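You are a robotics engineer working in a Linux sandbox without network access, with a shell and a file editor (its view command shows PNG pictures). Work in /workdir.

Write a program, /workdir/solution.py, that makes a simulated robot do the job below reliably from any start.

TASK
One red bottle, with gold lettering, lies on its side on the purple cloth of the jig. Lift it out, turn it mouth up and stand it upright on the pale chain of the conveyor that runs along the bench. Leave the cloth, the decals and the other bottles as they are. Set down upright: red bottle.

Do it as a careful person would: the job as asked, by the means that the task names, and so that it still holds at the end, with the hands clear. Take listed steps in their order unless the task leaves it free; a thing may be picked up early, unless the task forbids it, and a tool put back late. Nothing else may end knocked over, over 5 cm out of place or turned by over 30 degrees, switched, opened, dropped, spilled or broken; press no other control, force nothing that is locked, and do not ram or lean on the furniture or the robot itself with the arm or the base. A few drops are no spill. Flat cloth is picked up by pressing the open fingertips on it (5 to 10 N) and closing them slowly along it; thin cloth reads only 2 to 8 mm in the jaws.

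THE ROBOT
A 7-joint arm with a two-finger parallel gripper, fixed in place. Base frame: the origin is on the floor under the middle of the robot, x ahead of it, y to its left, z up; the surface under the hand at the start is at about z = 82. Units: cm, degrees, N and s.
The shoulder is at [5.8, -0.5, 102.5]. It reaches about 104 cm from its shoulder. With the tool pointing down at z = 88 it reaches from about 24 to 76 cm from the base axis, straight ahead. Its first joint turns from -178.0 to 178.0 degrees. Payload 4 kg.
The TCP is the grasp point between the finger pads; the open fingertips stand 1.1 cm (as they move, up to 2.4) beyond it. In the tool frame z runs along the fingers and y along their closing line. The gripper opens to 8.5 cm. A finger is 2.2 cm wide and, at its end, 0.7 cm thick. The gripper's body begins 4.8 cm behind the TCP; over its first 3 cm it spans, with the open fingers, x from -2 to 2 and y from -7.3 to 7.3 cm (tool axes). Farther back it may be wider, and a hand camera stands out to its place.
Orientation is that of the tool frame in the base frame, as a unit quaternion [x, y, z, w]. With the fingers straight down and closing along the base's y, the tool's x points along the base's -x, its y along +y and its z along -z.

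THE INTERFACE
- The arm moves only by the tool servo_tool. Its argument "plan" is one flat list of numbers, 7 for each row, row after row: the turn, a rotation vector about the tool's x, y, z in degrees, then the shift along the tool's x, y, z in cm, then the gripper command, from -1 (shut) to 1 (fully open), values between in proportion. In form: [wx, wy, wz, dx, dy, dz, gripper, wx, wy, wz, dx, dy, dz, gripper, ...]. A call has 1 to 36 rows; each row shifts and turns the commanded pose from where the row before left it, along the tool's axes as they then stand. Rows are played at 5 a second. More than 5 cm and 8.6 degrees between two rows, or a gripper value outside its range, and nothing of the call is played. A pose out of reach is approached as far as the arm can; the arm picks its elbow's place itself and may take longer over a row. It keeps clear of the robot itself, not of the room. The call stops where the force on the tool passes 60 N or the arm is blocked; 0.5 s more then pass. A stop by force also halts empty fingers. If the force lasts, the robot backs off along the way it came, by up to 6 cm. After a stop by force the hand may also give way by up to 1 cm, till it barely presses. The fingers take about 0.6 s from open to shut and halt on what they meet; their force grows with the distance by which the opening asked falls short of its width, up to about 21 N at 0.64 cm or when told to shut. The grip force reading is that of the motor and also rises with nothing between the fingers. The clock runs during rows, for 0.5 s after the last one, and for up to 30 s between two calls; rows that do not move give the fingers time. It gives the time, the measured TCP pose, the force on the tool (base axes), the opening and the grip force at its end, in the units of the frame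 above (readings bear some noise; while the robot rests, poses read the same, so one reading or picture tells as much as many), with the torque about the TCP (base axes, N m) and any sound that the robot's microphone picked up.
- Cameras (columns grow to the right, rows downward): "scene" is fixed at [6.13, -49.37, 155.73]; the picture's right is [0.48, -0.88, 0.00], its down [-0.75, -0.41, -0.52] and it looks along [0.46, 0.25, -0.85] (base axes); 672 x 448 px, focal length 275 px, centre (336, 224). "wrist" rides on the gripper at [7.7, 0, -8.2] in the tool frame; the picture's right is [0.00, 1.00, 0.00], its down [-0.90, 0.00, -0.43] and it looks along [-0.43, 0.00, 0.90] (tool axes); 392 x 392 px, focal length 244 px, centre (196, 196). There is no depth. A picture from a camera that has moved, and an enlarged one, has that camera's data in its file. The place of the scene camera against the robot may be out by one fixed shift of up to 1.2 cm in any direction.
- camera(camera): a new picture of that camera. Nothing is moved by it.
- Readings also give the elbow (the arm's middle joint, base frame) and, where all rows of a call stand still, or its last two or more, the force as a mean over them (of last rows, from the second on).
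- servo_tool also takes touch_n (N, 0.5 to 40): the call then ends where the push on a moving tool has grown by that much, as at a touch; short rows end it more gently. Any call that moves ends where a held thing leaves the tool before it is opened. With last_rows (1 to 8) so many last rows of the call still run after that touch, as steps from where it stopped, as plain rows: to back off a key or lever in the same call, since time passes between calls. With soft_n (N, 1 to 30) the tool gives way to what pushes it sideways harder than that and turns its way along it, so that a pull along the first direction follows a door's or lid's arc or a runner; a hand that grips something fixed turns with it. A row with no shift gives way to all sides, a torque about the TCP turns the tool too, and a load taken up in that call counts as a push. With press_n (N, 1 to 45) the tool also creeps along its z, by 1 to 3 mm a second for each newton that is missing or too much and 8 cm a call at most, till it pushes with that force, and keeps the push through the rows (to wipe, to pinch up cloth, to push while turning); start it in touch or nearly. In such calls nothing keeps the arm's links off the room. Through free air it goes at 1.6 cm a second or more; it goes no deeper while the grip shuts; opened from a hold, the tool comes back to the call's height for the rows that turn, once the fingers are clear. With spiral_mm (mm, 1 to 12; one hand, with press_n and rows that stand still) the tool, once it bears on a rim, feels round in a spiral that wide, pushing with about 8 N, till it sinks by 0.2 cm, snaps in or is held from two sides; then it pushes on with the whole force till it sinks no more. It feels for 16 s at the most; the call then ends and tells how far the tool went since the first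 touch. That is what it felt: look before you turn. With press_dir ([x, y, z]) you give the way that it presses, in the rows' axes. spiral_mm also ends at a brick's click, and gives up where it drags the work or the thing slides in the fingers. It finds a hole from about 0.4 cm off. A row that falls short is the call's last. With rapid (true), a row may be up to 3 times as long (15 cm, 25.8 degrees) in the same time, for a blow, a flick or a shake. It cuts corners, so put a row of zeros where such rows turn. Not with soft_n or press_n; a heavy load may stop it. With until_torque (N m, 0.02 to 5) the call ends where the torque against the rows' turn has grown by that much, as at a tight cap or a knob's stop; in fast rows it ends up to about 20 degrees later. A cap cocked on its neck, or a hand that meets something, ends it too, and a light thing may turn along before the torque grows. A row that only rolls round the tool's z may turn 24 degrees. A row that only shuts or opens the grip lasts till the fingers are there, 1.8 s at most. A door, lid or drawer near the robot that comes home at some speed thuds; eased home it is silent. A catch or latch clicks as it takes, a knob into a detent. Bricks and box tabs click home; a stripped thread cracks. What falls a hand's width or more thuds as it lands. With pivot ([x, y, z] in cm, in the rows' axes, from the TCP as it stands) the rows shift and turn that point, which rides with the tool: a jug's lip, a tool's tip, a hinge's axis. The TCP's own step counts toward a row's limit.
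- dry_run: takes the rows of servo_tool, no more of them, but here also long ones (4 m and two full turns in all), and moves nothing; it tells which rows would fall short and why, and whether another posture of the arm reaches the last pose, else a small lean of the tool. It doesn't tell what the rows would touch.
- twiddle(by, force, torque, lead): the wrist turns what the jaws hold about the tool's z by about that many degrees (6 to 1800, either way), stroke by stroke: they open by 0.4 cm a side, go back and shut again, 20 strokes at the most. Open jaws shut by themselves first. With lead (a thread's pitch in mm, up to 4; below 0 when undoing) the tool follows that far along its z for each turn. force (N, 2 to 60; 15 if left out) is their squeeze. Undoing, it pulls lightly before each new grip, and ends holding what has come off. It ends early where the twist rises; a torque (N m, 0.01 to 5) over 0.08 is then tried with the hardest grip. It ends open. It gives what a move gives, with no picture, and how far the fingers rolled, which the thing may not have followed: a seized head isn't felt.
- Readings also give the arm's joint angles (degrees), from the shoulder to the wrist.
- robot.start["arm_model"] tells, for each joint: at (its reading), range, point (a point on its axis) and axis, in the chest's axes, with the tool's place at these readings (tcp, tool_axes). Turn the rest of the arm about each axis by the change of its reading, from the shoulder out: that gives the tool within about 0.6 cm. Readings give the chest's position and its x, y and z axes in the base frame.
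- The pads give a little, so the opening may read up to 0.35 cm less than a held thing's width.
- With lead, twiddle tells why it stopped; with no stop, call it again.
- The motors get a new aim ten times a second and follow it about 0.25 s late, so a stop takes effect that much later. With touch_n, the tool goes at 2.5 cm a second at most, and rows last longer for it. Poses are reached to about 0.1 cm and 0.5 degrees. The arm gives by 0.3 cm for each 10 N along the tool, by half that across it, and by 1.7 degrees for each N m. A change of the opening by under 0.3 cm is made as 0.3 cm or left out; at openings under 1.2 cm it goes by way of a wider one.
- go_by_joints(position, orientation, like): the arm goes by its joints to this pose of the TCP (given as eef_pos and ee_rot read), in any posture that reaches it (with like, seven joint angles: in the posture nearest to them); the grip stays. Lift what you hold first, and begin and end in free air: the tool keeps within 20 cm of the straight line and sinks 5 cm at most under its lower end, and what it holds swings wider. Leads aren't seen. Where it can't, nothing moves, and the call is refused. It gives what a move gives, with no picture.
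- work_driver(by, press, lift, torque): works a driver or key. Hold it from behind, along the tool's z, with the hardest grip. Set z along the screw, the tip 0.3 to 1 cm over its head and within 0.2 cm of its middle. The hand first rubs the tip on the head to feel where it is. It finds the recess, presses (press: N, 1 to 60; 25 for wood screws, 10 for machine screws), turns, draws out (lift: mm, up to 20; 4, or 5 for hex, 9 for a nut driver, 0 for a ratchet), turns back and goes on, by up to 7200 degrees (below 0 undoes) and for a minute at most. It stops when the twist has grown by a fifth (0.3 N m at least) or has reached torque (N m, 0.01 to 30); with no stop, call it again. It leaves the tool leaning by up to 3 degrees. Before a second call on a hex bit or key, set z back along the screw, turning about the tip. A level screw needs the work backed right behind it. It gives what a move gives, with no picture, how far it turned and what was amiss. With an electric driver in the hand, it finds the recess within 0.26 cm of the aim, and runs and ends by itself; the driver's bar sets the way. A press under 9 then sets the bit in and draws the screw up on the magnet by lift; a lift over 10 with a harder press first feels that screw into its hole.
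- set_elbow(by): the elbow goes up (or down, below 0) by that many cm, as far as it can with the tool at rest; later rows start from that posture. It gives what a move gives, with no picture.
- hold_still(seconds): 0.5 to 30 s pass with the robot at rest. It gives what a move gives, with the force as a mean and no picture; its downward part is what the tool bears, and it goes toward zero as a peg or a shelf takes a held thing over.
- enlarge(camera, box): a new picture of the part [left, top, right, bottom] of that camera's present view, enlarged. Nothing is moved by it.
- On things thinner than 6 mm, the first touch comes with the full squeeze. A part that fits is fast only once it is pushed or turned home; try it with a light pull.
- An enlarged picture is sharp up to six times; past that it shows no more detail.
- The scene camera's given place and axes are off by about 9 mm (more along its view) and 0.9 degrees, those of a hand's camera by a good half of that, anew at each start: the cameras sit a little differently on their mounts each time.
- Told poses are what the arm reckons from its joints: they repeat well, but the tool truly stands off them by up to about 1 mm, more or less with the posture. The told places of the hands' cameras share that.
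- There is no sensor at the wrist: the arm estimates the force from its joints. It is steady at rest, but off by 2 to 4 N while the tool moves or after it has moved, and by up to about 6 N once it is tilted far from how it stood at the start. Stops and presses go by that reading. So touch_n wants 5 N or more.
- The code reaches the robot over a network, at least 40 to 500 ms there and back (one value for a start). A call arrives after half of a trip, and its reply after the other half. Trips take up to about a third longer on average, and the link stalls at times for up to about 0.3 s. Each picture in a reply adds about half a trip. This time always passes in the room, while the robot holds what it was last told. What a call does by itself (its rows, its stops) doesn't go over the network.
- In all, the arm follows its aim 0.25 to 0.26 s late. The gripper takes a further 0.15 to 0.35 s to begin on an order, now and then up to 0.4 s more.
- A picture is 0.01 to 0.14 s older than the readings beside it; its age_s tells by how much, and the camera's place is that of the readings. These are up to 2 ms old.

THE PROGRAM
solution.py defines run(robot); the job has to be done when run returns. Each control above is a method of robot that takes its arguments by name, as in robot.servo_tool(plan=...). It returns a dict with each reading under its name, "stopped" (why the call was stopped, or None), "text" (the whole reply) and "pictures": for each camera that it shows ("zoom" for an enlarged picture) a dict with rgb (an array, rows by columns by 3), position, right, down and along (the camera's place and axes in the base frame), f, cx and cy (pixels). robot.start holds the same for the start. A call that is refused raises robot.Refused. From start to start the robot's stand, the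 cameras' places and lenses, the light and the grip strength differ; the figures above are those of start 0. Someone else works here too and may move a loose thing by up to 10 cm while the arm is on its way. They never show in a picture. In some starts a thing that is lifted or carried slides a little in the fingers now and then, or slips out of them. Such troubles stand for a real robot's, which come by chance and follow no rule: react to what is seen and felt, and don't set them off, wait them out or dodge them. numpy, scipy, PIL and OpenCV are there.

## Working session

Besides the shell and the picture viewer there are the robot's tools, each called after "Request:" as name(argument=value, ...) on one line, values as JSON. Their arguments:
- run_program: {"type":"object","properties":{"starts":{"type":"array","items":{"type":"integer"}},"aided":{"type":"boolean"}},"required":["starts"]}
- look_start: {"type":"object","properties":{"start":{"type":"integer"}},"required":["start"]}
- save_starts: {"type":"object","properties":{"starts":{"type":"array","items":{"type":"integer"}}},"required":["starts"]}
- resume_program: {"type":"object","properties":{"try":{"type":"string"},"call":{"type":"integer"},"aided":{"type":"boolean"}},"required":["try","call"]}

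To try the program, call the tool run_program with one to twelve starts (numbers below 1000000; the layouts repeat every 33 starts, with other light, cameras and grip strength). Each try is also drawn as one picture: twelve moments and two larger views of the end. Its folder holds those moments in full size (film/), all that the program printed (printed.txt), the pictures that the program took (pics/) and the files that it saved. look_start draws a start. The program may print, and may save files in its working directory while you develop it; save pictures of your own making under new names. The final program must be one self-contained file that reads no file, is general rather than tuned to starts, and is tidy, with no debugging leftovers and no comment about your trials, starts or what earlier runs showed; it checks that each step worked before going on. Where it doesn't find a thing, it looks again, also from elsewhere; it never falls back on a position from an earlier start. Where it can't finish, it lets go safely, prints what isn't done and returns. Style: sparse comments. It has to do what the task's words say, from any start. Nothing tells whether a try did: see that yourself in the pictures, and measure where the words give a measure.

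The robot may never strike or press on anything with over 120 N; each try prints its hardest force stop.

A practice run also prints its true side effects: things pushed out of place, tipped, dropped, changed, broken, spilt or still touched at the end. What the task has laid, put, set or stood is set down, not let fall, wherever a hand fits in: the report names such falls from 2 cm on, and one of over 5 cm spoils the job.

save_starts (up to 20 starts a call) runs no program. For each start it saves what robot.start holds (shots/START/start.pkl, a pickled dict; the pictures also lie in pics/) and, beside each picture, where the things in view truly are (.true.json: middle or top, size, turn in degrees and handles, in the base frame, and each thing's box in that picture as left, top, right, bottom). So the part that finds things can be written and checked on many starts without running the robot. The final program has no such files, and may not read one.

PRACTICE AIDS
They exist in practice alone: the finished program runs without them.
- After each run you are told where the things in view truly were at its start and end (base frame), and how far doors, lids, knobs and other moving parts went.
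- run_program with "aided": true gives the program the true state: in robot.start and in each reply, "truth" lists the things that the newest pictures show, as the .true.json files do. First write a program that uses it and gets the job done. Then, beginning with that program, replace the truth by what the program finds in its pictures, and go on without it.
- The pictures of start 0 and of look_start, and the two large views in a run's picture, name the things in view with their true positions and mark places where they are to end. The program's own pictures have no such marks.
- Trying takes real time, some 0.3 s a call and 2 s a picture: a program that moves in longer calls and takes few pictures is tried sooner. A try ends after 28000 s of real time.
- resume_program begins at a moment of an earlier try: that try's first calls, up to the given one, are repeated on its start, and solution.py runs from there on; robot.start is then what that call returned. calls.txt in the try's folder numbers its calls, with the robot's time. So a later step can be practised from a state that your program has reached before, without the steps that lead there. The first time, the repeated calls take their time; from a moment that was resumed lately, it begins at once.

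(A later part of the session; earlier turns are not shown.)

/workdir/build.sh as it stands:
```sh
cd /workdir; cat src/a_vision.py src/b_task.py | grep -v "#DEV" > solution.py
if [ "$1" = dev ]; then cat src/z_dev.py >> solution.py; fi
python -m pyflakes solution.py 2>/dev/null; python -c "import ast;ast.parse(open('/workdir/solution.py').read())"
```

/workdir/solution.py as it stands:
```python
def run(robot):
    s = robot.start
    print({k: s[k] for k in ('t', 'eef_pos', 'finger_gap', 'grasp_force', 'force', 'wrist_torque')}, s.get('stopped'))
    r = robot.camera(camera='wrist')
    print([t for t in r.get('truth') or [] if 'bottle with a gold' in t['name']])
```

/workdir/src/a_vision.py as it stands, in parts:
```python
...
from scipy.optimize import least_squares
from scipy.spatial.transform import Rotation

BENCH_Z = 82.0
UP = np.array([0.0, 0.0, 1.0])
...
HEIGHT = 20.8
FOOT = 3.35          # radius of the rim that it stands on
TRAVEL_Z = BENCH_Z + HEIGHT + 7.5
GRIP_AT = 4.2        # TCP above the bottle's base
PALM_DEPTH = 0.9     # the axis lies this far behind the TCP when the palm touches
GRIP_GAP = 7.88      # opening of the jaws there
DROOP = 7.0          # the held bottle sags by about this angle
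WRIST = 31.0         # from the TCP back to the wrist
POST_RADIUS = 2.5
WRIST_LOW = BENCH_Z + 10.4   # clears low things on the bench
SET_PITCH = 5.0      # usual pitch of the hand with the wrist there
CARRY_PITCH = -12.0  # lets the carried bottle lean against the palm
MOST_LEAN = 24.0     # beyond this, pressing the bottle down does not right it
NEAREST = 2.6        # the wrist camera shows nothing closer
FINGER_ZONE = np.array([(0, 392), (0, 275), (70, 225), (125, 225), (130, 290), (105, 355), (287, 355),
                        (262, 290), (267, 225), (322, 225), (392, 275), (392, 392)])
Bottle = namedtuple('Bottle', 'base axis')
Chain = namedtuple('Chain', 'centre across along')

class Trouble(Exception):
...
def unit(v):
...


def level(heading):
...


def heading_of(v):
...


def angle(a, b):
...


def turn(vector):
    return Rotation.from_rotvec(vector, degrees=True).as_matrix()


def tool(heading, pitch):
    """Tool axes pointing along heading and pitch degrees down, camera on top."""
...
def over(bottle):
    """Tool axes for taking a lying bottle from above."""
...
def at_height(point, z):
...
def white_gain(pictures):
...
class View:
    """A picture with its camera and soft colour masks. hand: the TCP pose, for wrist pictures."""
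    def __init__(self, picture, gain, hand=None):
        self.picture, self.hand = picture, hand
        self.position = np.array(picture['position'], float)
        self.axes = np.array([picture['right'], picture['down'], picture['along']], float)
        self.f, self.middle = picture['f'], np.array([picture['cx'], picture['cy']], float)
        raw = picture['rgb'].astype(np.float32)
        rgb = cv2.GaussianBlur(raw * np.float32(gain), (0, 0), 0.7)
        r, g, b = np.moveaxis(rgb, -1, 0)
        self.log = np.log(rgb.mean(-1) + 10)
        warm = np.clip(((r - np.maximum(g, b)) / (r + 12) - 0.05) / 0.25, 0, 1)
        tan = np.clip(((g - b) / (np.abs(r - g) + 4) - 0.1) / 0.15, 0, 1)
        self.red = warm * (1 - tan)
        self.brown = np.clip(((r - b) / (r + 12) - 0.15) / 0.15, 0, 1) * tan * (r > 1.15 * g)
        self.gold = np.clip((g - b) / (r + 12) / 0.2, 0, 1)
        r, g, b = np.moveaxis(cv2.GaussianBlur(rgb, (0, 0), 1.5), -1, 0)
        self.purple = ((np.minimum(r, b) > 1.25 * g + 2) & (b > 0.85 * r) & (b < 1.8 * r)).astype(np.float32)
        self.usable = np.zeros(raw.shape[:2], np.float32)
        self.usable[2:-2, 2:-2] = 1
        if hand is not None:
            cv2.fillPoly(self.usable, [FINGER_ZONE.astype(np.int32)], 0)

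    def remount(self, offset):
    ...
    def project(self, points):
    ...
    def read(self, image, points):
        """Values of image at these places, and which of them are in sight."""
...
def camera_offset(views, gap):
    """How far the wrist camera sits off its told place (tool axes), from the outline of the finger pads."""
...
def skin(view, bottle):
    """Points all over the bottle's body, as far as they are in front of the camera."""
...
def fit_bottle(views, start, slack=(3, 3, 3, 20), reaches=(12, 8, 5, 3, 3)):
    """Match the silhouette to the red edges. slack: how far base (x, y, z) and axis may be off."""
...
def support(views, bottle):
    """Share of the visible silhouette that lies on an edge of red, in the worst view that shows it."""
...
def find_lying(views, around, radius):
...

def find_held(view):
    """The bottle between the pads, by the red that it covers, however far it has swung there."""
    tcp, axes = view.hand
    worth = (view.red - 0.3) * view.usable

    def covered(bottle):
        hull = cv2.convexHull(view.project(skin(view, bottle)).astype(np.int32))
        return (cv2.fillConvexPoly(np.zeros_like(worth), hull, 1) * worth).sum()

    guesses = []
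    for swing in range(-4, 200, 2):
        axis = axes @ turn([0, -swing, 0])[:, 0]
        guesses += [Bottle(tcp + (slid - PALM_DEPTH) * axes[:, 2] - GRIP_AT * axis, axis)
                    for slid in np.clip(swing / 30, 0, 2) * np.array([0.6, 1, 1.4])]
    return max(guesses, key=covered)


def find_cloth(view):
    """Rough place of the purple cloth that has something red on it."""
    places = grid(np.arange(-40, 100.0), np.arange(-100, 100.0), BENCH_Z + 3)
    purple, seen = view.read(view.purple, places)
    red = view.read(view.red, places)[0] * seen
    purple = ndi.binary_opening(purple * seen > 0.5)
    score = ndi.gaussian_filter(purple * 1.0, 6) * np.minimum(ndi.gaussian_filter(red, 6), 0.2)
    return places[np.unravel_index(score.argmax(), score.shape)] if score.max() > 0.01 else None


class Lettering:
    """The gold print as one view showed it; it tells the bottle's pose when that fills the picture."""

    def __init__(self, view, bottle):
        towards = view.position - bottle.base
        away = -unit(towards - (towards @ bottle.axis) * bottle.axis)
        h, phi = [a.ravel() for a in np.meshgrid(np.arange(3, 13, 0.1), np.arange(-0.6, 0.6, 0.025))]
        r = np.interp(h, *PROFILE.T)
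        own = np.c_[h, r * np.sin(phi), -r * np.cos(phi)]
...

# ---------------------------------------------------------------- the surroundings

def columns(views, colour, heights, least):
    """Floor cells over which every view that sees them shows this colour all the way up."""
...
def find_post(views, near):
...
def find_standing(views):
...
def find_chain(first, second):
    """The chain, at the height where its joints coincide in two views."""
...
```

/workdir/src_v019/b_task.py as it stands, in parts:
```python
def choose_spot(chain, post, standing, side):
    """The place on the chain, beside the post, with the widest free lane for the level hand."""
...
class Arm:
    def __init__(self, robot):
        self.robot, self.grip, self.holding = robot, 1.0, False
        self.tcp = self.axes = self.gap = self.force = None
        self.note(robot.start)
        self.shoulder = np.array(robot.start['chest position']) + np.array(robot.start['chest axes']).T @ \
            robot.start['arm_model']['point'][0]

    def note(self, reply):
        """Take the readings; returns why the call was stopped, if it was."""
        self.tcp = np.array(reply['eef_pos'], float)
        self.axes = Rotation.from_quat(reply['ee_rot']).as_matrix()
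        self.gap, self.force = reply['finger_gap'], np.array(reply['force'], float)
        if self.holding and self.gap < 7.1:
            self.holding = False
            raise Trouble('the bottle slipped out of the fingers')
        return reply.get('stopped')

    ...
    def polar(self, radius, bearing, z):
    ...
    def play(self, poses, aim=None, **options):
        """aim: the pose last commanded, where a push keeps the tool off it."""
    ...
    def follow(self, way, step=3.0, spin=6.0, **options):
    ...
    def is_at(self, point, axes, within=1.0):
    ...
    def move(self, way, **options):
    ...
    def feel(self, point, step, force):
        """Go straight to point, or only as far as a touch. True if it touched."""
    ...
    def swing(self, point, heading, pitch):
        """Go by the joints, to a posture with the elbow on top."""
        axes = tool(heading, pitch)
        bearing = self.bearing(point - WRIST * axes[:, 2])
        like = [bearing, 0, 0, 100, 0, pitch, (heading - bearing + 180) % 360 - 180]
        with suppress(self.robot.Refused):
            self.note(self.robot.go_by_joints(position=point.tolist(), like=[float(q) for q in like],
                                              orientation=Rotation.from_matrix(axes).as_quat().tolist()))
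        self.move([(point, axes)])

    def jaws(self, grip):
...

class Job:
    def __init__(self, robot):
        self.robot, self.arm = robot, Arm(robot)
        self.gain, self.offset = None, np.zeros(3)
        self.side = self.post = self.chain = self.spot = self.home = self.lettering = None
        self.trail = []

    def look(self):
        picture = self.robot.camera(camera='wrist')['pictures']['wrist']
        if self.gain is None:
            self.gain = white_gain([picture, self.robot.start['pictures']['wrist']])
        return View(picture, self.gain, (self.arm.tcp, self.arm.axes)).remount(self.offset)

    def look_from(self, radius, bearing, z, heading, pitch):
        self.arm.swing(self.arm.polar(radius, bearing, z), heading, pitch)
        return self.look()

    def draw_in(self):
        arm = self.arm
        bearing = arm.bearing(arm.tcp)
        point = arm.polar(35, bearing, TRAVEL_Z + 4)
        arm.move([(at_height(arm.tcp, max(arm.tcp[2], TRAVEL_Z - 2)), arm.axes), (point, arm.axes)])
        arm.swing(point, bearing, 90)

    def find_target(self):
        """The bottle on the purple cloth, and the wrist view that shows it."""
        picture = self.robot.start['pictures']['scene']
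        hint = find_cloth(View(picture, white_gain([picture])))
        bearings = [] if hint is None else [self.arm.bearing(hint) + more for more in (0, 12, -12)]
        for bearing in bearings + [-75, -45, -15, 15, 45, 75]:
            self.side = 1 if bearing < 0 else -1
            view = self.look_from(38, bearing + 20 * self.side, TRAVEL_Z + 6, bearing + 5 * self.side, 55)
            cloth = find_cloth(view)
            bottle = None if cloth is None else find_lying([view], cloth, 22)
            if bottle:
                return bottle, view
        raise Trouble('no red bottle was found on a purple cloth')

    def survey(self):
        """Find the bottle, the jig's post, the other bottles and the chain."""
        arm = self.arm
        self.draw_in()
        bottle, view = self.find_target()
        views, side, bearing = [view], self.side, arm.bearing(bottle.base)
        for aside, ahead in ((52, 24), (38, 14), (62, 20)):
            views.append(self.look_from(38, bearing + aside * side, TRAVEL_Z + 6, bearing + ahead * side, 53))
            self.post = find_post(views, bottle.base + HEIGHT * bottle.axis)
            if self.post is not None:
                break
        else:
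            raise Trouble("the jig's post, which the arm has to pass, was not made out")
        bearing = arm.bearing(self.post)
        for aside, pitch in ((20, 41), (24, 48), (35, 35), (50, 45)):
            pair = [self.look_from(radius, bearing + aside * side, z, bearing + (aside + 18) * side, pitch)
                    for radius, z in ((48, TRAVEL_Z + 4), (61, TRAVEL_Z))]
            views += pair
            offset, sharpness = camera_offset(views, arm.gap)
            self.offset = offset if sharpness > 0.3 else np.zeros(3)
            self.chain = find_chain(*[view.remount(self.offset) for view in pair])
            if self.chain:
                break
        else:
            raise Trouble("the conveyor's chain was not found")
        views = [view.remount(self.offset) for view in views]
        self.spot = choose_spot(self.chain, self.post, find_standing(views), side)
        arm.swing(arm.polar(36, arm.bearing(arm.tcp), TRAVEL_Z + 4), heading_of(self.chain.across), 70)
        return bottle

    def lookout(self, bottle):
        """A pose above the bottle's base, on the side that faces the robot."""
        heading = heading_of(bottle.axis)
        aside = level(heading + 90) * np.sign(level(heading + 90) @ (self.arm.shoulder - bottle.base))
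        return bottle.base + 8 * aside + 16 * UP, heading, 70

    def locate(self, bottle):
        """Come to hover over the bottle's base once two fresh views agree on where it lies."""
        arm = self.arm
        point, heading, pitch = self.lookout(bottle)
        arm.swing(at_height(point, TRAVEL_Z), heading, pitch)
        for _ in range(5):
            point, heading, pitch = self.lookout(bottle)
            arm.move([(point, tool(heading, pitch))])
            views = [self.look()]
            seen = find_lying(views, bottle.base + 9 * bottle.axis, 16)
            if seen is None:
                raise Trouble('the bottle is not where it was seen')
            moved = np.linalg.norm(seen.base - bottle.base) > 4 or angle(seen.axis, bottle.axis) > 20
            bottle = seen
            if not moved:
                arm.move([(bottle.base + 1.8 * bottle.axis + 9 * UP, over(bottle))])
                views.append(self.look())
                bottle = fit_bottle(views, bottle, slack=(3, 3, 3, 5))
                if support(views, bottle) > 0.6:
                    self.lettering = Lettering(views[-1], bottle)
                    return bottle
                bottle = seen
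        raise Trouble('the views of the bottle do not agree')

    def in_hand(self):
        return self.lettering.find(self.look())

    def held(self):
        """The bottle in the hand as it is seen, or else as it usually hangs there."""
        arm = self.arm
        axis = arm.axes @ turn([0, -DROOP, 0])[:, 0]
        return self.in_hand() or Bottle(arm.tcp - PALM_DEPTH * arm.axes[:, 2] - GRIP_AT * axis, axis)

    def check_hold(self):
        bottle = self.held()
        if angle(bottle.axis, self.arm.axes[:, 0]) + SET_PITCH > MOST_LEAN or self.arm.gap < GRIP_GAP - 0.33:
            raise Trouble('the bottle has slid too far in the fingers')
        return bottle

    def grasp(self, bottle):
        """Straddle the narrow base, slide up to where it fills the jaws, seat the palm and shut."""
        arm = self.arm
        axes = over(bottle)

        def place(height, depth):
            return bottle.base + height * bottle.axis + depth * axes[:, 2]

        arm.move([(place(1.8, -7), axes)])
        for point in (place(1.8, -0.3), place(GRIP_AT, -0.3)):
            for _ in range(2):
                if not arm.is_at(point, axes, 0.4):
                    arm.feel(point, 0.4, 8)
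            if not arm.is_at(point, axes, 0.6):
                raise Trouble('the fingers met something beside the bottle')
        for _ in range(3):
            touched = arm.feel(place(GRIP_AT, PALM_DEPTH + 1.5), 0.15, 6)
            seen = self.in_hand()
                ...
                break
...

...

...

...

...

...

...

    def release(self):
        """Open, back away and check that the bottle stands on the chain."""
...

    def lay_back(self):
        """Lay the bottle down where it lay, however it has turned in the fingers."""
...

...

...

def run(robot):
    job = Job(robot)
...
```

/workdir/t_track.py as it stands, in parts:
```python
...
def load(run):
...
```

```bash
cd /workdir && python - <<'EOF'
s=open('src/a_vision.py').read()
# drop the lettering tracker
s=s.replace(s[s.index("class Lettering:"):s.index("# ---------------------------------------------------------------- the surroundings")],"")
s=s.replace("        self.gold = np.clip((g - b) / (r + 12) / 0.2, 0, 1)\n","")
s=s.replace("NEAREST = 2.6        # the wrist camera shows nothing closer\n","")
s=s.replace("DROOP = 7.0          # the held bottle sags by about this angle\n","TAPER = 0.18         # gain of width with height there\n")
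s=s.replace("MOST_LEAN = 24.0     # beyond this, pressing the bottle down does not right it\n","MOST_SAG = 18.0      # beyond this, pressing the bottle down does not right it\n")
s=s.replace("Chain = namedtuple(","Hold = namedtuple('Hold', 'bottle pinch sag')\nChain = namedtuple(")
s=s.replace("from scipy.spatial.transform import Rotation\n","from scipy.spatial.distance import cdist\nfrom scipy.spatial.transform import Rotation\n")
s=s.replace('''def turn(vector):''','''def wrapped(degrees):
    return (degrees + 180) % 360 - 180


def clearance(points, things):
    """Least distance on the floor plan."""
    return cdist(np.reshape(points, (-1, 3))[:, :2], np.reshape(things, (-1, 3))[:, :2]).min(initial=np.inf)


def turn(vector):''')
old=s[s.index("def find_held(view):"):s.index("def find_cloth(view):")]
new='''def find_held(view, height):
    """How a bottle, pinched at this height, has sagged away from the palm: by the red that it covers."""
    tcp, axes = view.hand
    worth = (view.red - 0.3) * view.usable

    def covered(hold):
        hull = cv2.convexHull(view.project(skin(view, hold.bottle)).astype(np.int32))
        return (cv2.fillConvexPoly(np.zeros_like(worth), hull, 1) * worth).sum()

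    holds = []
    for sag in range(-4, 200, 2):
        axis = axes @ turn([0, -sag, 0])[:, 0]
        for slid in np.clip(sag / 30, 0, 2) * np.array([0.6, 1, 1.4]):
            pinch = tcp + (slid - PALM_DEPTH) * axes[:, 2]
            holds.append(Hold(Bottle(pinch - height * axis, axis), pinch, sag))
    return max(holds, key=covered)


'''
s=s.replace(old,new)
open('src/a_vision.py','w').write(s)

b=open('src/b_task.py').read()
b=b.replace("        self.tcp = self.axes = self.gap = self.force = None\n","        self.tcp = self.axes = self.pitch = self.gap = self.force = None\n")
b=b.replace("        self.gap, self.force = reply","        self.pitch = np.degrees(np.arctan2(-self.axes[2, 2], self.axes[2, 0]))\n        self.gap, self.force = reply")
b=b.replace("(heading - bearing + 180) % 360 - 180]","wrapped(heading - bearing)]")
b=b[:b.index("class Job:")]+'''class Job:
    def __init__(self, robot):
        self.robot, self.arm = robot, Arm(robot)
        self.gain, self.offset = None, np.zeros(3)
        self.side = self.post = self.standing = self.chain = self.spot = self.entry = None
        self.jig = self.home = None   # how the bottle lay at first, and where to lay it if the hold fails
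        self.trail = []

    def look(self):
        picture = self.robot.camera(camera='wrist')['pictures']['wrist']
        if self.gain is None:
            self.gain = white_gain([picture, self.robot.start['pictures']['wrist']])
        return View(picture, self.gain, (self.arm.tcp, self.arm.axes)).remount(self.offset)

    def look_from(self, radius, bearing, z, heading, pitch):
        self.arm.swing(self.arm.polar(radius, bearing, z), heading, pitch)
        return self.look()

    def look_towards(self, bearing):
        return self.look_from(38, bearing + 20 * self.side, TRAVEL_Z + 6, bearing + 5 * self.side, 55)

    def draw_in(self):
        arm = self.arm
        bearing = arm.bearing(arm.tcp)
        point = arm.polar(35, bearing, TRAVEL_Z + 4)
        arm.move([(at_height(arm.tcp, max(arm.tcp[2], TRAVEL_Z - 2)), arm.axes), (point, arm.axes)])
        arm.swing(point, bearing, 90)

    def find_target(self):
        """The bottle on the purple cloth, and the wrist view that shows it."""
        picture = self.robot.start['pictures']['scene']
        hint = find_cloth(View(picture, white_gain([picture])))
        bearings = [] if hint is None else [self.arm.bearing(hint) + more for more in (0, 12, -12)]
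        for bearing in bearings + [-75, -45, -15, 15, 45, 75]:
            self.side = 1 if bearing < 0 else -1
            view = self.look_towards(bearing)
            cloth = find_cloth(view)
            bottle = None if cloth is None else find_lying([view], cloth, 22)
            if bottle:
                return bottle, view
        raise Trouble('no red bottle was found on a purple cloth')

    def survey(self):
        """Find the bottle, the jig's post, the other bottles and the chain."""
        arm = self.arm
        self.draw_in()
        bottle, view = self.find_target()
        views, side, bearing = [view], self.side, arm.bearing(bottle.base)
        for aside, ahead in ((52, 24), (38, 14), (62, 20)):
            views.append(self.look_from(38, bearing + aside * side, TRAVEL_Z + 6, bearing + ahead * side, 53))
            self.post = find_post(views, bottle.base + HEIGHT * bottle.axis)
            if self.post is not None:
                break
        else:
            raise Trouble("the jig's post, which the arm has to pass, was not made out")
        bearing = arm.bearing(self.post)
        for aside, pitch in ((20, 41), (24, 48), (35, 35), (50, 45)):
            pair = [self.look_from(radius, bearing + aside * side, z, bearing + (aside + 18) * side, pitch)
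                    for radius, z in ((48, TRAVEL_Z + 4), (61, TRAVEL_Z))]
            views += pair
            offset, sharpness = camera_offset(views, arm.gap)
            self.offset = offset if sharpness > 0.3 else np.zeros(3)
            self.chain = find_chain(*[view.remount(self.offset) for view in pair])
            if self.chain:
                break
        else:
            raise Trouble("the conveyor's chain was not found")
        across = self.chain.across
        self.standing = find_standing([view.remount(self.offset) for view in views])
        self.spot = choose_spot(self.chain, self.post, self.standing, side)
        self.entry = self.spot + ((bottle.base - self.spot) @ across + 6) * across
        arm.swing(arm.polar(36, arm.bearing(arm.tcp), TRAVEL_Z + 4), heading_of(across), 70)
        return bottle

    def find_again(self, bottle):
        """The bottle where it lay, in the jig, or somewhere along the lane."""
        self.draw_in()
        places = [b.base + 9 * b.axis for b in (bottle, self.jig) if b]
        for place in places + list(np.linspace(self.entry, self.spot, 4)):
            bottle = find_lying([self.look_towards(self.arm.bearing(place))], place, 25)
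            if bottle:
                return bottle
        raise Trouble('the bottle was not found again')

    def lookout(self, bottle):
        """A pose above the bottle's base, on the side that faces the robot."""
        heading, inward = heading_of(bottle.axis), unit(self.arm.shoulder - bottle.base)
        aside = level(heading + 90) * np.sign(level(heading + 90) @ inward)
        point = at_height(bottle.base + 8 * aside, TRAVEL_Z - 5)
        return (point, heading, 70) if inward @ bottle.axis < 0.3 else (point + 8 * level(heading), heading, 90)

    def check_room(self, bottle):
        place = bottle.base + GRIP_AT * bottle.axis
        if clearance(place, self.standing) < 8 or clearance(np.linspace(self.arm.shoulder, place), self.post) < 12:
            raise Trouble('the bottle lies where the hand has no room')

    def locate(self, bottle):
        """Come to hover over the bottle's base once two fresh views agree on where it lies."""
        arm = self.arm
        point, heading, pitch = self.lookout(bottle)
        arm.swing(at_height(point, TRAVEL_Z), heading, pitch)
        for _ in range(5):
            point, heading, pitch = self.lookout(bottle)
            arm.move([(point, tool(heading, pitch))])
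            views = [self.look()]
            seen = find_lying(views, bottle.base + 9 * bottle.axis, 16)
            if seen is None:
                raise Trouble('the bottle is not where it was seen')
            moved = np.linalg.norm(seen.base - bottle.base) > 4 or angle(seen.axis, bottle.axis) > 20
            bottle = seen
            self.check_room(bottle)
            if not moved:
                arm.move([(bottle.base + 1.8 * bottle.axis + 9 * UP, over(bottle))])
                views.append(self.look())
                bottle = fit_bottle(views, bottle, slack=(3, 3, 3, 5))
                if support(views, bottle) > 0.6:
                    self.jig = self.jig or bottle
                    return bottle
                bottle = seen
        raise Trouble('the views of the bottle do not agree')

    def held(self):
        slid = (self.arm.gap - GRIP_GAP) / TAPER if self.arm.holding else 0
        return find_held(self.look(), GRIP_AT + slid)

    def check_hold(self):
        hold = self.held()
        if hold.sag > MOST_SAG or self.arm.gap < GRIP_GAP - 0.33:
            raise Trouble('the bottle has slid too far in the fingers')
        return hold

    def grasp(self, bottle):
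        """Straddle the narrow base, slide up to where it fills the jaws, seat the palm and shut."""
        arm = self.arm
        axes = over(bottle)

        def place(height, depth):
            return bottle.base + height * bottle.axis + depth * axes[:, 2]

        arm.move([(place(1.8, -7), axes)])
        for point in (place(1.8, -0.3), place(GRIP_AT, -0.3)):
            for _ in range(2):
                if not arm.is_at(point, axes, 0.4):
                    arm.feel(point, 0.4, 8)
            if not arm.is_at(point, axes, 0.6):
                raise Trouble('the fingers met something beside the bottle')
        for _ in range(3):
            touched = arm.feel(place(GRIP_AT, PALM_DEPTH + 1.5), 0.15, 6)
            if self.held().sag < 4:
                break
        if not touched:
            raise Trouble('the palm did not meet the bottle')
        arm.jaws(-1)
        if abs(arm.gap - GRIP_GAP) > 0.25:
            raise Trouble('the grip is not at the right height on the bottle')
        arm.holding, self.home = True, bottle

    def carry(self, point, axes, **options):
        self.trail.append((self.arm.tcp, self.arm.axes))
        self.arm.move([(point, axes)], **options)

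    def way_to_jig(self, bottle):
        """Places and headings by which a bottle that has fallen elsewhere is carried level past the post."""
        if np.linalg.norm(bottle.base - self.jig.base) < 7 and angle(bottle.axis, self.jig.axis) < 15:
            return []
        points = [at_height(p, TRAVEL_Z + 2) for p in (bottle.base + GRIP_AT * bottle.axis, self.entry, self.jig.base)]
        bearings = [self.arm.bearing(point) for point in points]
        twist = wrapped(heading_of(bottle.axis) - bearings[0])
        way = [(points[0], bearings[0] + twist), (points[1], bearings[1] + twist), (points[1], bearings[1]),
               (points[2], heading_of(self.jig.axis))]
        for (a, from_heading), (b, to_heading) in zip(way, way[1:]):
            for point, heading in zip(np.linspace(a, b), np.linspace(from_heading, to_heading)):
                if clearance(np.linspace(point, point + 12 * level(heading), 4), self.post) < POST_RADIUS + 5.5:
                    raise Trouble("the bottle lies where it cannot be carried past the jig's post")
        return way

    def lift(self, way):
        """Lift the bottle clear, turn it mouth up low over the jig, and raise it."""
        arm, heading = self.arm, heading_of(self.jig.axis)
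        arm.move([(arm.tcp - 0.7 * self.home.axis + 5 * UP, arm.axes)], step=0.7)
        self.check_hold()
        for point, towards in way:
            self.carry(point, tool(towards, 85), step=2, spin=4)
            self.check_hold()
        self.home, self.trail = self.jig, []
        pivot = self.jig.base + (GRIP_AT - 2.5) * self.jig.axis + 5 * UP
        arm.move([(pivot, tool(heading, 80)), (pivot, tool(heading, 20)),
                  (pivot + 3 * UP, tool(heading, CARRY_PITCH))], step=2, spin=4)
        self.check_hold()
        arm.move([(at_height(pivot, TRAVEL_Z - 1), arm.axes)])
        self.check_hold()

    def bring(self):
        """Carry the bottle along the free lane until it hangs over the chain."""
        across = self.chain.across
        for place in (self.entry, self.spot):
            self.carry(at_height(place, TRAVEL_Z + 6), tool(heading_of(across), CARRY_PITCH), spin=4)
            self.check_hold()
        self.arm.note(self.robot.set_elbow(by=20))
        self.carry(self.spot + 1.6 * across + 9 * UP, tool(heading_of(across), 0), step=2)

    def land(self):
        """Lower the sagging bottle until the far rim of its base meets the chain."""
        arm, across = self.arm, self.chain.across
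        bottle = self.check_hold().bottle
        axes = tool(heading_of(across), SET_PITCH)
        rim = bottle.base + FOOT * unit(across - (across @ bottle.axis) * bottle.axis)
        landing = self.spot + 1.6 * across + (axes @ arm.axes.T @ (arm.tcp - rim))[2] * UP
        axes = tool(heading_of(across), np.degrees((WRIST_LOW - landing[2]) / WRIST))
        arm.move([(landing + 2.2 * UP, axes)], step=1.5)
        for _ in range(4):
            touched = arm.feel(landing - 2 * UP, 0.25, 7)
            if arm.tcp[2] < landing[2] + 1:
                break
        if not touched or arm.tcp[2] > landing[2] + 1.7:
            raise Trouble('the bottle did not meet the chain where it should')

    def stand_up(self):
        """Press down and draw back in small steps, so that the bottle pivots on that rim until it stands flat."""
        arm, across = self.arm, self.chain.across
        aim, before = (arm.tcp, arm.axes), arm.force[2]
        for _ in range(8):
            sag = self.held().sag
            if arm.pitch + sag < 6.5 or sag > MOST_SAG + 3 or arm.force[2] - before > 18:
                break
            axes = turn(0.04 * max(arm.pitch + sag, 14) * np.cross(UP, across)) @ aim[1]
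            pose = aim[0] + WRIST * (axes - aim[1])[:, 2] - 0.3 * across, axes
            stopped = arm.play([pose] * 3, aim)
            aim = (arm.tcp, arm.axes) if stopped else pose
        arm.play([(arm.tcp, arm.axes)] * 3, aim)
        if arm.pitch + self.held().sag > 10:
            raise Trouble('the bottle would not come upright')

'''+b[b.index("    def release(self):"):b.index("    def lay_back(self):")]+'''    def tip_over(self, bottle):
        """Rest a bottle that hangs mouth down on its mouth, and let it pivot there until it nearly lies."""
        arm, home = self.arm, self.home
        ahead = level(heading_of(home.axis))
        rest = home.base + 11 * ahead - 4 * UP
        shift = rest - bottle.base - HEIGHT * bottle.axis
        arm.follow([(arm.tcp + at_height(shift, 0), tool(heading_of(ahead), arm.pitch))], step=1)
        arm.feel(arm.tcp + (shift[2] - 1) * UP, 0.25, 7)
        radius = np.linalg.norm(arm.tcp - rest)
        arm.follow([(rest + radius * (np.cos(a) * UP - np.sin(a) * ahead), tool(heading_of(ahead), pitch))
                    for a, pitch in np.linspace((0, arm.pitch), (1.2, 40), 8)[1:]], step=1, spin=3)

    def lay_back(self):
        """Lay the bottle down again, however far it has swung in the fingers."""
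        arm, home = self.arm, self.home
        while self.trail:
            arm.follow([self.trail.pop()], spin=4)
        hold = self.held()
        if arm.pitch + hold.sag > 140:
            self.tip_over(hold.bottle)
        rest = home.base + GRIP_AT * home.axis
        for back, up in ((2.5, 8), (1.2, 4), (0.5, 2)):
            hold = self.held()
            axes = tool(heading_of(home.axis), np.clip(87 - hold.sag, 15, 90))
            up = np.clip(hold.pinch[2] - rest[2], 2, up)
            point = rest - back * home.axis + up * UP + axes @ arm.axes.T @ (arm.tcp - hold.pinch)
            arm.follow([(point, axes)], step=1.5, spin=4)
        for _ in range(4):
            if arm.tcp[2] > point[2] - up + 0.5:
                arm.feel(point - (up + 0.7) * UP, 0.25, 8)

    def let_go(self):
        """Lay a held bottle back, open the hand and draw it clear."""
        arm = self.arm
        if arm.holding:
            with suppress(Trouble):
                self.lay_back()
        arm.jaws(1)
        arm.follow([(arm.tcp - 9 * arm.axes[:, 2], arm.axes)], step=1)
        while self.trail:
            arm.follow([self.trail.pop()])
        heading = heading_of(np.cross(UP, arm.axes[:, 1]))
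        arm.follow([(at_height(arm.tcp, max(arm.tcp[2], TRAVEL_Z - 2)), tool(heading, max(arm.pitch, 70)))])

    def do(self):
        bottle = self.survey()
        for _ in range(6):
            self.check_room(bottle)
            try:
                bottle = self.locate(bottle)
                way = self.way_to_jig(bottle)
                self.grasp(bottle)
                self.lift(way)
                self.bring()
                self.land()
                self.stand_up()
            except (Trouble, self.robot.Refused) as trouble:
                print(f'Starting over: {trouble}.')
                self.let_go()
                bottle = self.find_again(bottle)
            else:
                return self.release()
        raise Trouble('every attempt to bring it there failed')


'''+b[b.index("def run(robot):"):]
open('src/b_task.py','w').write(b)
EOF
sh build.sh dev; wc -l solution.py; awk 'length>120' solution.py
```

```text
851 solution.py
```

Request:
run_program(starts=[18,19,20], aided=true)

```text
start 18: the program ran to its end; ended at 35 s after 17 calls; force stops 0; side effects: none; picture: runs/024_start18/film.png
truly, at the start (base frame, cm): red bottle with a gold name middle [25.7, -60.7, 88.5], turned -91.0 degrees; conveyor chain middle [73.5, -26.5, 84.4], turned -90.0 degrees; banded red bottle middle [20.3, -29.9, 92.4], turned 88.0 degrees; banded red bottle middle [27.5, -23.3, 92.4], turned 82.0 degrees; red bottle with a crooked band middle [40.8, -26.9, 92.4], turned -150.0 degrees; square gold decal middle [39.1, -37.4, 82.9], its own corners [[38.1, -35.4, 83.3], [37.1, -38.4, 82.7], [40.2, -39.3, 82.6], [41.1, -36.3, 83.1]], 100% lying open; square gold decal middle [38.6, -39.3, 82.7], its own corners [[37.7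, -37.2, 82.9], [36.4, -40.1, 82.6], [39.4, -41.4, 82.5], [40.7, -38.5, 82.8]], 100% lying open; banded red bottle middle [45.0, -15.5, 92.4], turned -80.0 degrees; square gold decal middle [42.3, -39.0, 82.7], its own corners [[40.6, -37.5, 82.9], [40.8, -40.7, 82.6], [44.0, -40.5, 82.6], [43.8, -37.3, 82.9]], 100% lying open; clear film sheet middle [46.4, -37.7, 83.0], its own corners [[37.2, -31.0, 84.2], [37.2, -44.7, 82.5], [55.1, -43.6, 82.5], [56.2, -31.4, 84.1]], 100% lying open; purple cloth middle [19.2, -61.3, 84.3], its own corners [[11.8, -53.6, 81.4], [10.2, -67.9, 82.2], [26.3, -69.9, 82.7], [28.3, -54.2, 83.4]], 85% lying open; clear film sheet middle [47.2, -40.8, 82.8], its own corners [[38.6, -33.9, 83.6], [37.1, -48.2, 82.5], [56.2, -47.8, 82.5], [56.8, -33.3, 83.7]], 100% lying open; square gold decal middle [49.0, -39.8, 82.6], its own corners [[47.8, -37.8, 82.8], [47.1, -40.9, 82.6], [50.2, -41.7, 82.5], [51.0, -38.6, 82.7]], 100% lying open; gold name decal middle [43.0, -52.9, 82.5], its own corners [[37.9, -51.8, 82.4], [38.4, -55.3, 82.5], [48.1, -54.0, 82.5], [47.6, -50.4, 82.5]], 100% lying open; gold name decal middle [48.4, -45.9, 82.5], its own corners [[52.8, -48.6, 82.5], [53.5, -45.1, 82.5], [43.9, -43.1, 82.5], [43.2, -46.6, 82.5]], 100% lying open; steel decal tray middle [47.6, -47.9, 82.9], turned -90.0 degrees
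truly, at the end (base frame, cm): red bottle with a gold name middle [25.7, -60.7, 88.5], turned -91.0 degrees; conveyor chain middle [73.5, -26.5, 84.4], turned -90.0 degrees; banded red bottle middle [27.5, -23.3, 92.4], turned 82.0 degrees; red bottle with a crooked band middle [40.8, -26.9, 92.4], turned -150.0 degrees; banded red bottle middle [45.0, -15.5, 92.4], turned -80.0 degrees; banded red bottle middle [20.3, -29.9, 92.4], turned 88.0 degrees; banded red bottle middle [55.5, -17.0, 92.4], turned -110.0 degrees; square gold decal middle [39.1, -37.4, 82.9], its own corners [[38.1, -35.4, 83.3], [37.1, -38.4, 82.7], [40.2, -39.3, 82.6], [41.1, -36.3, 83.1]], 100% lying open; square gold decal middle [38.6, -39.3, 82.7], its own corners [[37.7, -37.2, 82.9], [36.4, -40.1, 82.6], [39.4, -41.4, 82.5], [40.7, -38.5, 82.8]], 100% lying open; square gold decal middle [42.3, -39.0, 82.7], its own corners [[40.6, -37.5, 82.9], [40.8, -40.7, 82.6], [44.0, -40.5, 82.6], [43.8, -37.3, 82.9]], 100% lying open; clear film sheet middle [46.4, -37.7, 83.0], its own corners [[37.2, -31.0, 84.2], [37.2, -44.7, 82.5], [55.1, -43.6, 82.5], [56.2, -31.4, 84.1]], 100% lying open; clear film sheet middle [47.2, -40.8, 82.8], its own corners [[38.6, -33.9, 83.6], [37.1, -48.2, 82.5], [56.2, -47.8, 82.5], [56.8, -33.3, 83.7]], 100% lying open; square gold decal middle [49.0, -39.8, 82.6], its own corners [[47.8, -37.8, 82.8], [47.1, -40.9, 82.6], [50.2, -41.7, 82.5], [51.0, -38.6, 82.7]], 100% lying open; gold name decal middle [47.6, -2.2, 82.0], its own corners [[42.6, -0.7, 82.0], [42.8, -4.3, 82.0], [52.6, -3.7, 82.0], [52.4, -0.1, 82.0]], 100% lying open; square gold decal middle [55.1, -37.9, 82.8], its own corners [[53.7, -36.3, 83.1], [53.4, -39.4, 82.6], [56.6, -39.6, 82.6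], [56.8, -36.5, 83.0]], 100% lying open; gold name decal middle [48.4, -45.9, 82.5], its own corners [[52.8, -48.6, 82.5], [53.5, -45.1, 82.5], [43.9, -43.1, 82.5], [43.2, -46.6, 82.5]], 100% lying open
truly, parts that move: emergency stop slides from 0 (shut) to 9 (open) mm: 0 at the start, 0 to 0 on the way, 0 at the end; red stop key slides from 0 (shut) to 6 (open) mm: -0 at the start, -0 to -0 on the way, -0 at the end
Not done: the red bottle is not standing on the chain, because the bottle lies where the hand has no room.

start 19: the program ran to its end; ended at 36 s after 17 calls; force stops 0; side effects: none; picture: runs/024_start19/film.png
truly, at the start (base frame, cm): red bottle with a gold name middle [25.7, -55.7, 88.5], turned -91.0 degrees; conveyor chain middle [73.5, -21.5, 84.4], turned -90.0 degrees; red bottle with a crooked band middle [40.8, -21.9, 92.4], turned -150.0 degrees; laser switch middle [33.5, -51.9, 130.3], turned to 25.0 degrees (shut -25.0, open 25.0); banded red bottle middle [27.5, -18.3, 92.4], turned 82.0 degrees; banded red bottle middle [20.3, -24.9, 92.4], turned 88.0 degrees; banded red bottle middle [45.0, -10.5, 92.4], turned -80.0 degrees; laser cord middle [47.4, -49.9, 139.8]; square gold decal middle [39.1, -32.4, 82.9], its own corners [[38.1, -30.4, 83.3], [37.1, -33.4, 82.7], [40.2, -34.3, 82.6], [41.1, -31.3, 83.1]], 100% lying open; banded red bottle middle [55.5, -12.0, 92.4], turned -110.0 degrees; square gold decal middle [38.5, -34.3, 82.7], its own corners [[37.7, -32.2, 82.9], [36.4, -35.1, 82.6], [39.4, -36.4, 82.5], [40.7, -33.5, 82.8]], 100% lying open; square gold decal middle [42.3, -34.0, 82.7], its own corners [[40.6, -32.5, 82.9], [40.8, -35.7, 82.6], [44.0, -35.5, 82.6], [43.8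, -32.3, 82.9]], 100% lying open; clear film sheet middle [46.4, -32.7, 83.0], its own corners [[37.2, -26.0, 84.2], [37.2, -39.7, 82.5], [55.0, -38.6, 82.5], [56.2, -26.4, 84.1]], 100% lying open; clear film sheet middle [47.2, -35.8, 82.8], its own corners [[38.6, -29.0, 83.6], [37.1, -43.3, 82.5], [56.2, -42.8, 82.5], [56.8, -28.3, 83.7]], 100% lying open; square gold decal middle [49.0, -34.8, 82.6], its own corners [[47.8, -32.9, 82.8], [47.1, -36.0, 82.6], [50.2, -36.7, 82.5], [50.9, -33.6, 82.7]], 100% lying open; gold name decal middle [48.4, -40.9, 82.5], its own corners [[52.8, -43.6, 82.5], [53.5, -40.1, 82.5], [43.9, -38.1, 82.5], [43.2, -41.6, 82.5]], 100% lying open
truly, at the end (base frame, cm): red bottle with a gold name middle [25.7, -55.7, 88.5], turned -91.0 degrees; conveyor chain middle [73.5, -21.5, 84.4], turned -90.0 degrees; red bottle with a crooked band middle [40.8, -21.9, 92.4], turned -150.0 degrees; banded red bottle middle [27.5, -18.3, 92.4], turned 82.0 degrees; banded red bottle middle [20.3, -24.9, 92.4], turned 88.0 degrees; banded red bottle middle [45.0, -10.5, 92.4], turned -80.0 degrees; banded red bottle middle [55.5, -12.0, 92.4], turned -110.0 degrees; square gold decal middle [39.1, -32.4, 82.9], its own corners [[38.1, -30.4, 83.3], [37.1, -33.4, 82.7], [40.2, -34.3, 82.6], [41.1, -31.3, 83.1]], 100% lying open; laser switch middle [33.5, -51.9, 130.3], turned to 25.0 degrees (shut -25.0, open 25.0); square gold decal middle [38.5, -34.3, 82.7], its own corners [[37.7, -32.2, 82.9], [36.4, -35.1, 82.6], [39.4, -36.4, 82.5], [40.7, -33.5, 82.8]], 100% lying open; square gold decal middle [42.3, -34.0, 82.7], its own corners [[40.6, -32.5, 82.9], [40.8, -35.7, 82.6], [44.0, -35.5, 82.6], [43.8, -32.3, 82.9]], 100% lying open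; clear film sheet middle [46.4, -32.7, 83.0], its own corners [[37.2, -26.0, 84.2], [37.2, -39.7, 82.5], [55.0, -38.6, 82.5], [56.2, -26.4, 84.1]], 100% lying open; clear film sheet middle [47.2, -35.8, 82.8], its own corners [[38.6, -29.0, 83.6], [37.1, -43.3, 82.5], [56.2, -42.8, 82.5], [56.8, -28.3, 83.7]], 100% lying open; square gold decal middle [49.0, -34.8, 82.6], its own corners [[47.8, -32.9, 82.8], [47.1, -36.0, 82.6], [50.2, -36.7, 82.5], [50.9, -33.6, 82.7]], 100% lying open; square gold decal middle [55.1, -33.0, 82.8], its own corners [[53.6, -31.3, 83.1], [53.4, -34.4, 82.6], [56.6, -34.6, 82.6], [56.8, -31.5, 83.0]], 100% lying open; gold name decal middle [48.4, -40.9, 82.5], its own corners [[52.8, -43.6, 82.5], [53.5, -40.1, 82.5], [43.9, -38.1, 82.5], [43.2, -41.6, 82.5]], 100% lying open
truly, parts that move: laser switch turns from -25 (shut) to 25 (open) degrees: 25 at the start, 25 to 25 on the way, 25 at the end
Not done: the red bottle is not standing on the chain, because the bottle lies where the hand has no room.

start 20: the program ran to its end; ended at 33 s after 17 calls; force stops 0; side effects: none; picture: runs/024_start20/film.png
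truly, at the start (base frame, cm): red bottle with a gold name middle [25.7, -60.7, 88.5], turned -91.0 degrees; conveyor chain middle [73.5, -26.5, 84.4], turned -90.0 degrees; banded red bottle middle [20.3, -29.9, 92.4], turned 88.0 degrees; banded red bottle middle [27.5, -23.3, 92.4], turned 82.0 degrees; purple cloth middle [19.2, -61.3, 84.3], its own corners [[11.8, -53.6, 81.4], [10.2, -67.9, 82.2], [26.3, -69.9, 82.7], [28.3, -54.2, 83.4]], 85% lying open; red bottle with a crooked band middle [40.8, -26.9, 92.4], turned -150.0 degrees; laser switch middle [33.5, -56.9, 130.3], turned to 25.0 degrees (shut -25.0, open 25.0); square gold decal middle [38.5, -39.3, 82.7], its own corners [[37.7, -37.2, 82.9], [36.4, -40.1, 82.6], [39.4, -41.4, 82.5], [40.7, -38.5, 82.8]], 100% lying open; square gold decal middle [39.1, -37.4, 82.9], its own corners [[38.1, -35.4, 83.3], [37.1, -38.4, 82.7], [40.2, -39.3, 82.6], [41.1, -36.3, 83.1]], 100% lying open
truly, at the end (base frame, cm): red bottle with a gold name middle [25.7, -60.7, 88.5], turned -91.0 degrees; conveyor chain middle [73.5, -26.5, 84.4], turned -90.0 degrees; banded red bottle middle [27.5, -23.3, 92.4], turned 82.0 degrees; red bottle with a crooked band middle [40.8, -26.9, 92.4], turned -150.0 degrees; banded red bottle middle [45.0, -15.5, 92.4], turned -80.0 degrees; banded red bottle middle [20.3, -29.9, 92.4], turned 88.0 degrees; banded red bottle middle [55.5, -17.0, 92.4], turned -110.0 degrees; square gold decal middle [39.1, -37.4, 82.9], its own corners [[38.1, -35.4, 83.3], [37.1, -38.4, 82.7], [40.2, -39.3, 82.6], [41.1, -36.3, 83.1]], 100% lying open; square gold decal middle [38.5, -39.3, 82.7], its own corners [[37.7, -37.2, 82.9], [36.4, -40.1, 82.6], [39.4, -41.4, 82.5], [40.7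, -38.5, 82.8]], 100% lying open; square gold decal middle [42.3, -39.0, 82.7], its own corners [[40.6, -37.5, 82.9], [40.8, -40.7, 82.6], [44.0, -40.5, 82.6], [43.8, -37.3, 82.9]], 100% lying open; clear film sheet middle [46.4, -37.7, 83.0], its own corners [[37.2, -31.0, 84.2], [37.2, -44.7, 82.5], [55.0, -43.6, 82.5], [56.2, -31.4, 84.1]], 100% lying open; laser switch middle [33.5, -56.9, 130.3], turned to 25.0 degrees (shut -25.0, open 25.0); clear film sheet middle [47.2, -40.8, 82.8], its own corners [[38.6, -34.0, 83.6], [37.1, -48.3, 82.5], [56.2, -47.8, 82.5], [56.8, -33.3, 83.7]], 100% lying open; square gold decal middle [49.0, -39.8, 82.6], its own corners [[47.8, -37.9, 82.8], [47.1, -41.0, 82.6], [50.2, -41.7, 82.5], [50.9, -38.6, 82.7]], 100% lying open; gold name decal middle [47.6, -2.2, 82.0], its own corners [[42.6, -0.7, 82.0], [42.8, -4.3, 82.0], [52.6, -3.8, 82.0], [52.4, -0.2, 82.0]], 100% lying open; square gold decal middle [55.1, -38.0, 82.8], its own corners [[53.6, -36.3, 83.1], [53.4, -39.4, 82.6], [56.6, -39.6, 82.6], [56.8, -36.5, 83.0]], 100% lying open
truly, parts that move: laser switch turns from -25 (shut) to 25 (open) degrees: 25 at the start, 25 to 25 on the way, 25 at the end; emergency stop slides from 0 (shut) to 9 (open) mm: 0 at the start, 0 to 0 on the way, 0 at the end
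Not done: the red bottle is not standing on the chain, because the bottle lies where the hand has no room.
```

```bash
cd /workdir && cat > t_stand.py <<'EOF'
import sys,glob
args=sys.argv[1:]; sys.argv=['x']
exec(open('/workdir/t_track.py').read().split("if __name__")[0])
from PIL import Image
tiles=[]
for run in args:
    V,off,sc=load(run); V=V[:4]
    img=np.full((200,200,3),255,np.uint8)
    for least,col in ((1,(255,160,160)),(2,(200,0,0))):
        for c in columns(V,'red',BENCH_Z+np.arange(8,17.0),least):
            if len(c)>40: img[np.clip((2*(95-c[:,0])).astype(int),0,199),np.clip((2*(10-c[:,1])).astype(int),0,199)]=col
    L=pickle.load(open(f'runs/{run}/rec.pkl','rb'))
    seen={t['name']+str(t['centre'][:2]):t for e in L for t in (e[2].get('truth') or []) if 'bottle' in t['name']}
    for t in seen.values():
        if t['centre'][2]<93: cv2.circle(img,(int(2*(10-t['centre'][1])),int(2*(95-t['centre'][0]))),9,(0,0,255),1)
    tiles.append(cv2.resize(img,None,fx=2,fy=2,interpolation=0))
Image.fromarray(np.hstack(tiles)).save('stand.png')
EOF
python t_stand.py 024_start18 024_start19 020_start105
```

```text
(no output)
```

View /workdir/stand.png

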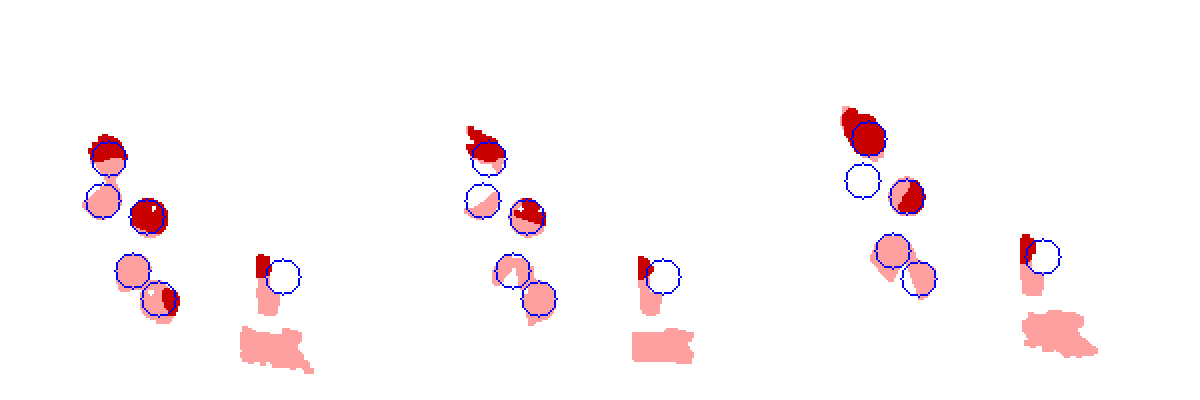

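```bash
cd /workdir && python - <<'EOF'
b=open('src/b_task.py').read()
b=b.replace('''        self.standing = find_standing([view.remount(self.offset) for view in views])
''','''        cells = find_standing([view.remount(self.offset) for view in views])
        self.standing = cells[np.linalg.norm((cells - bottle.base)[:, :2], axis=1) > 20]   # not the lying one's own red
''')
open('src/b_task.py','w').write(b)
EOF
sh build.sh dev; awk 'length>120' solution.py
```

```text
(no output)
```

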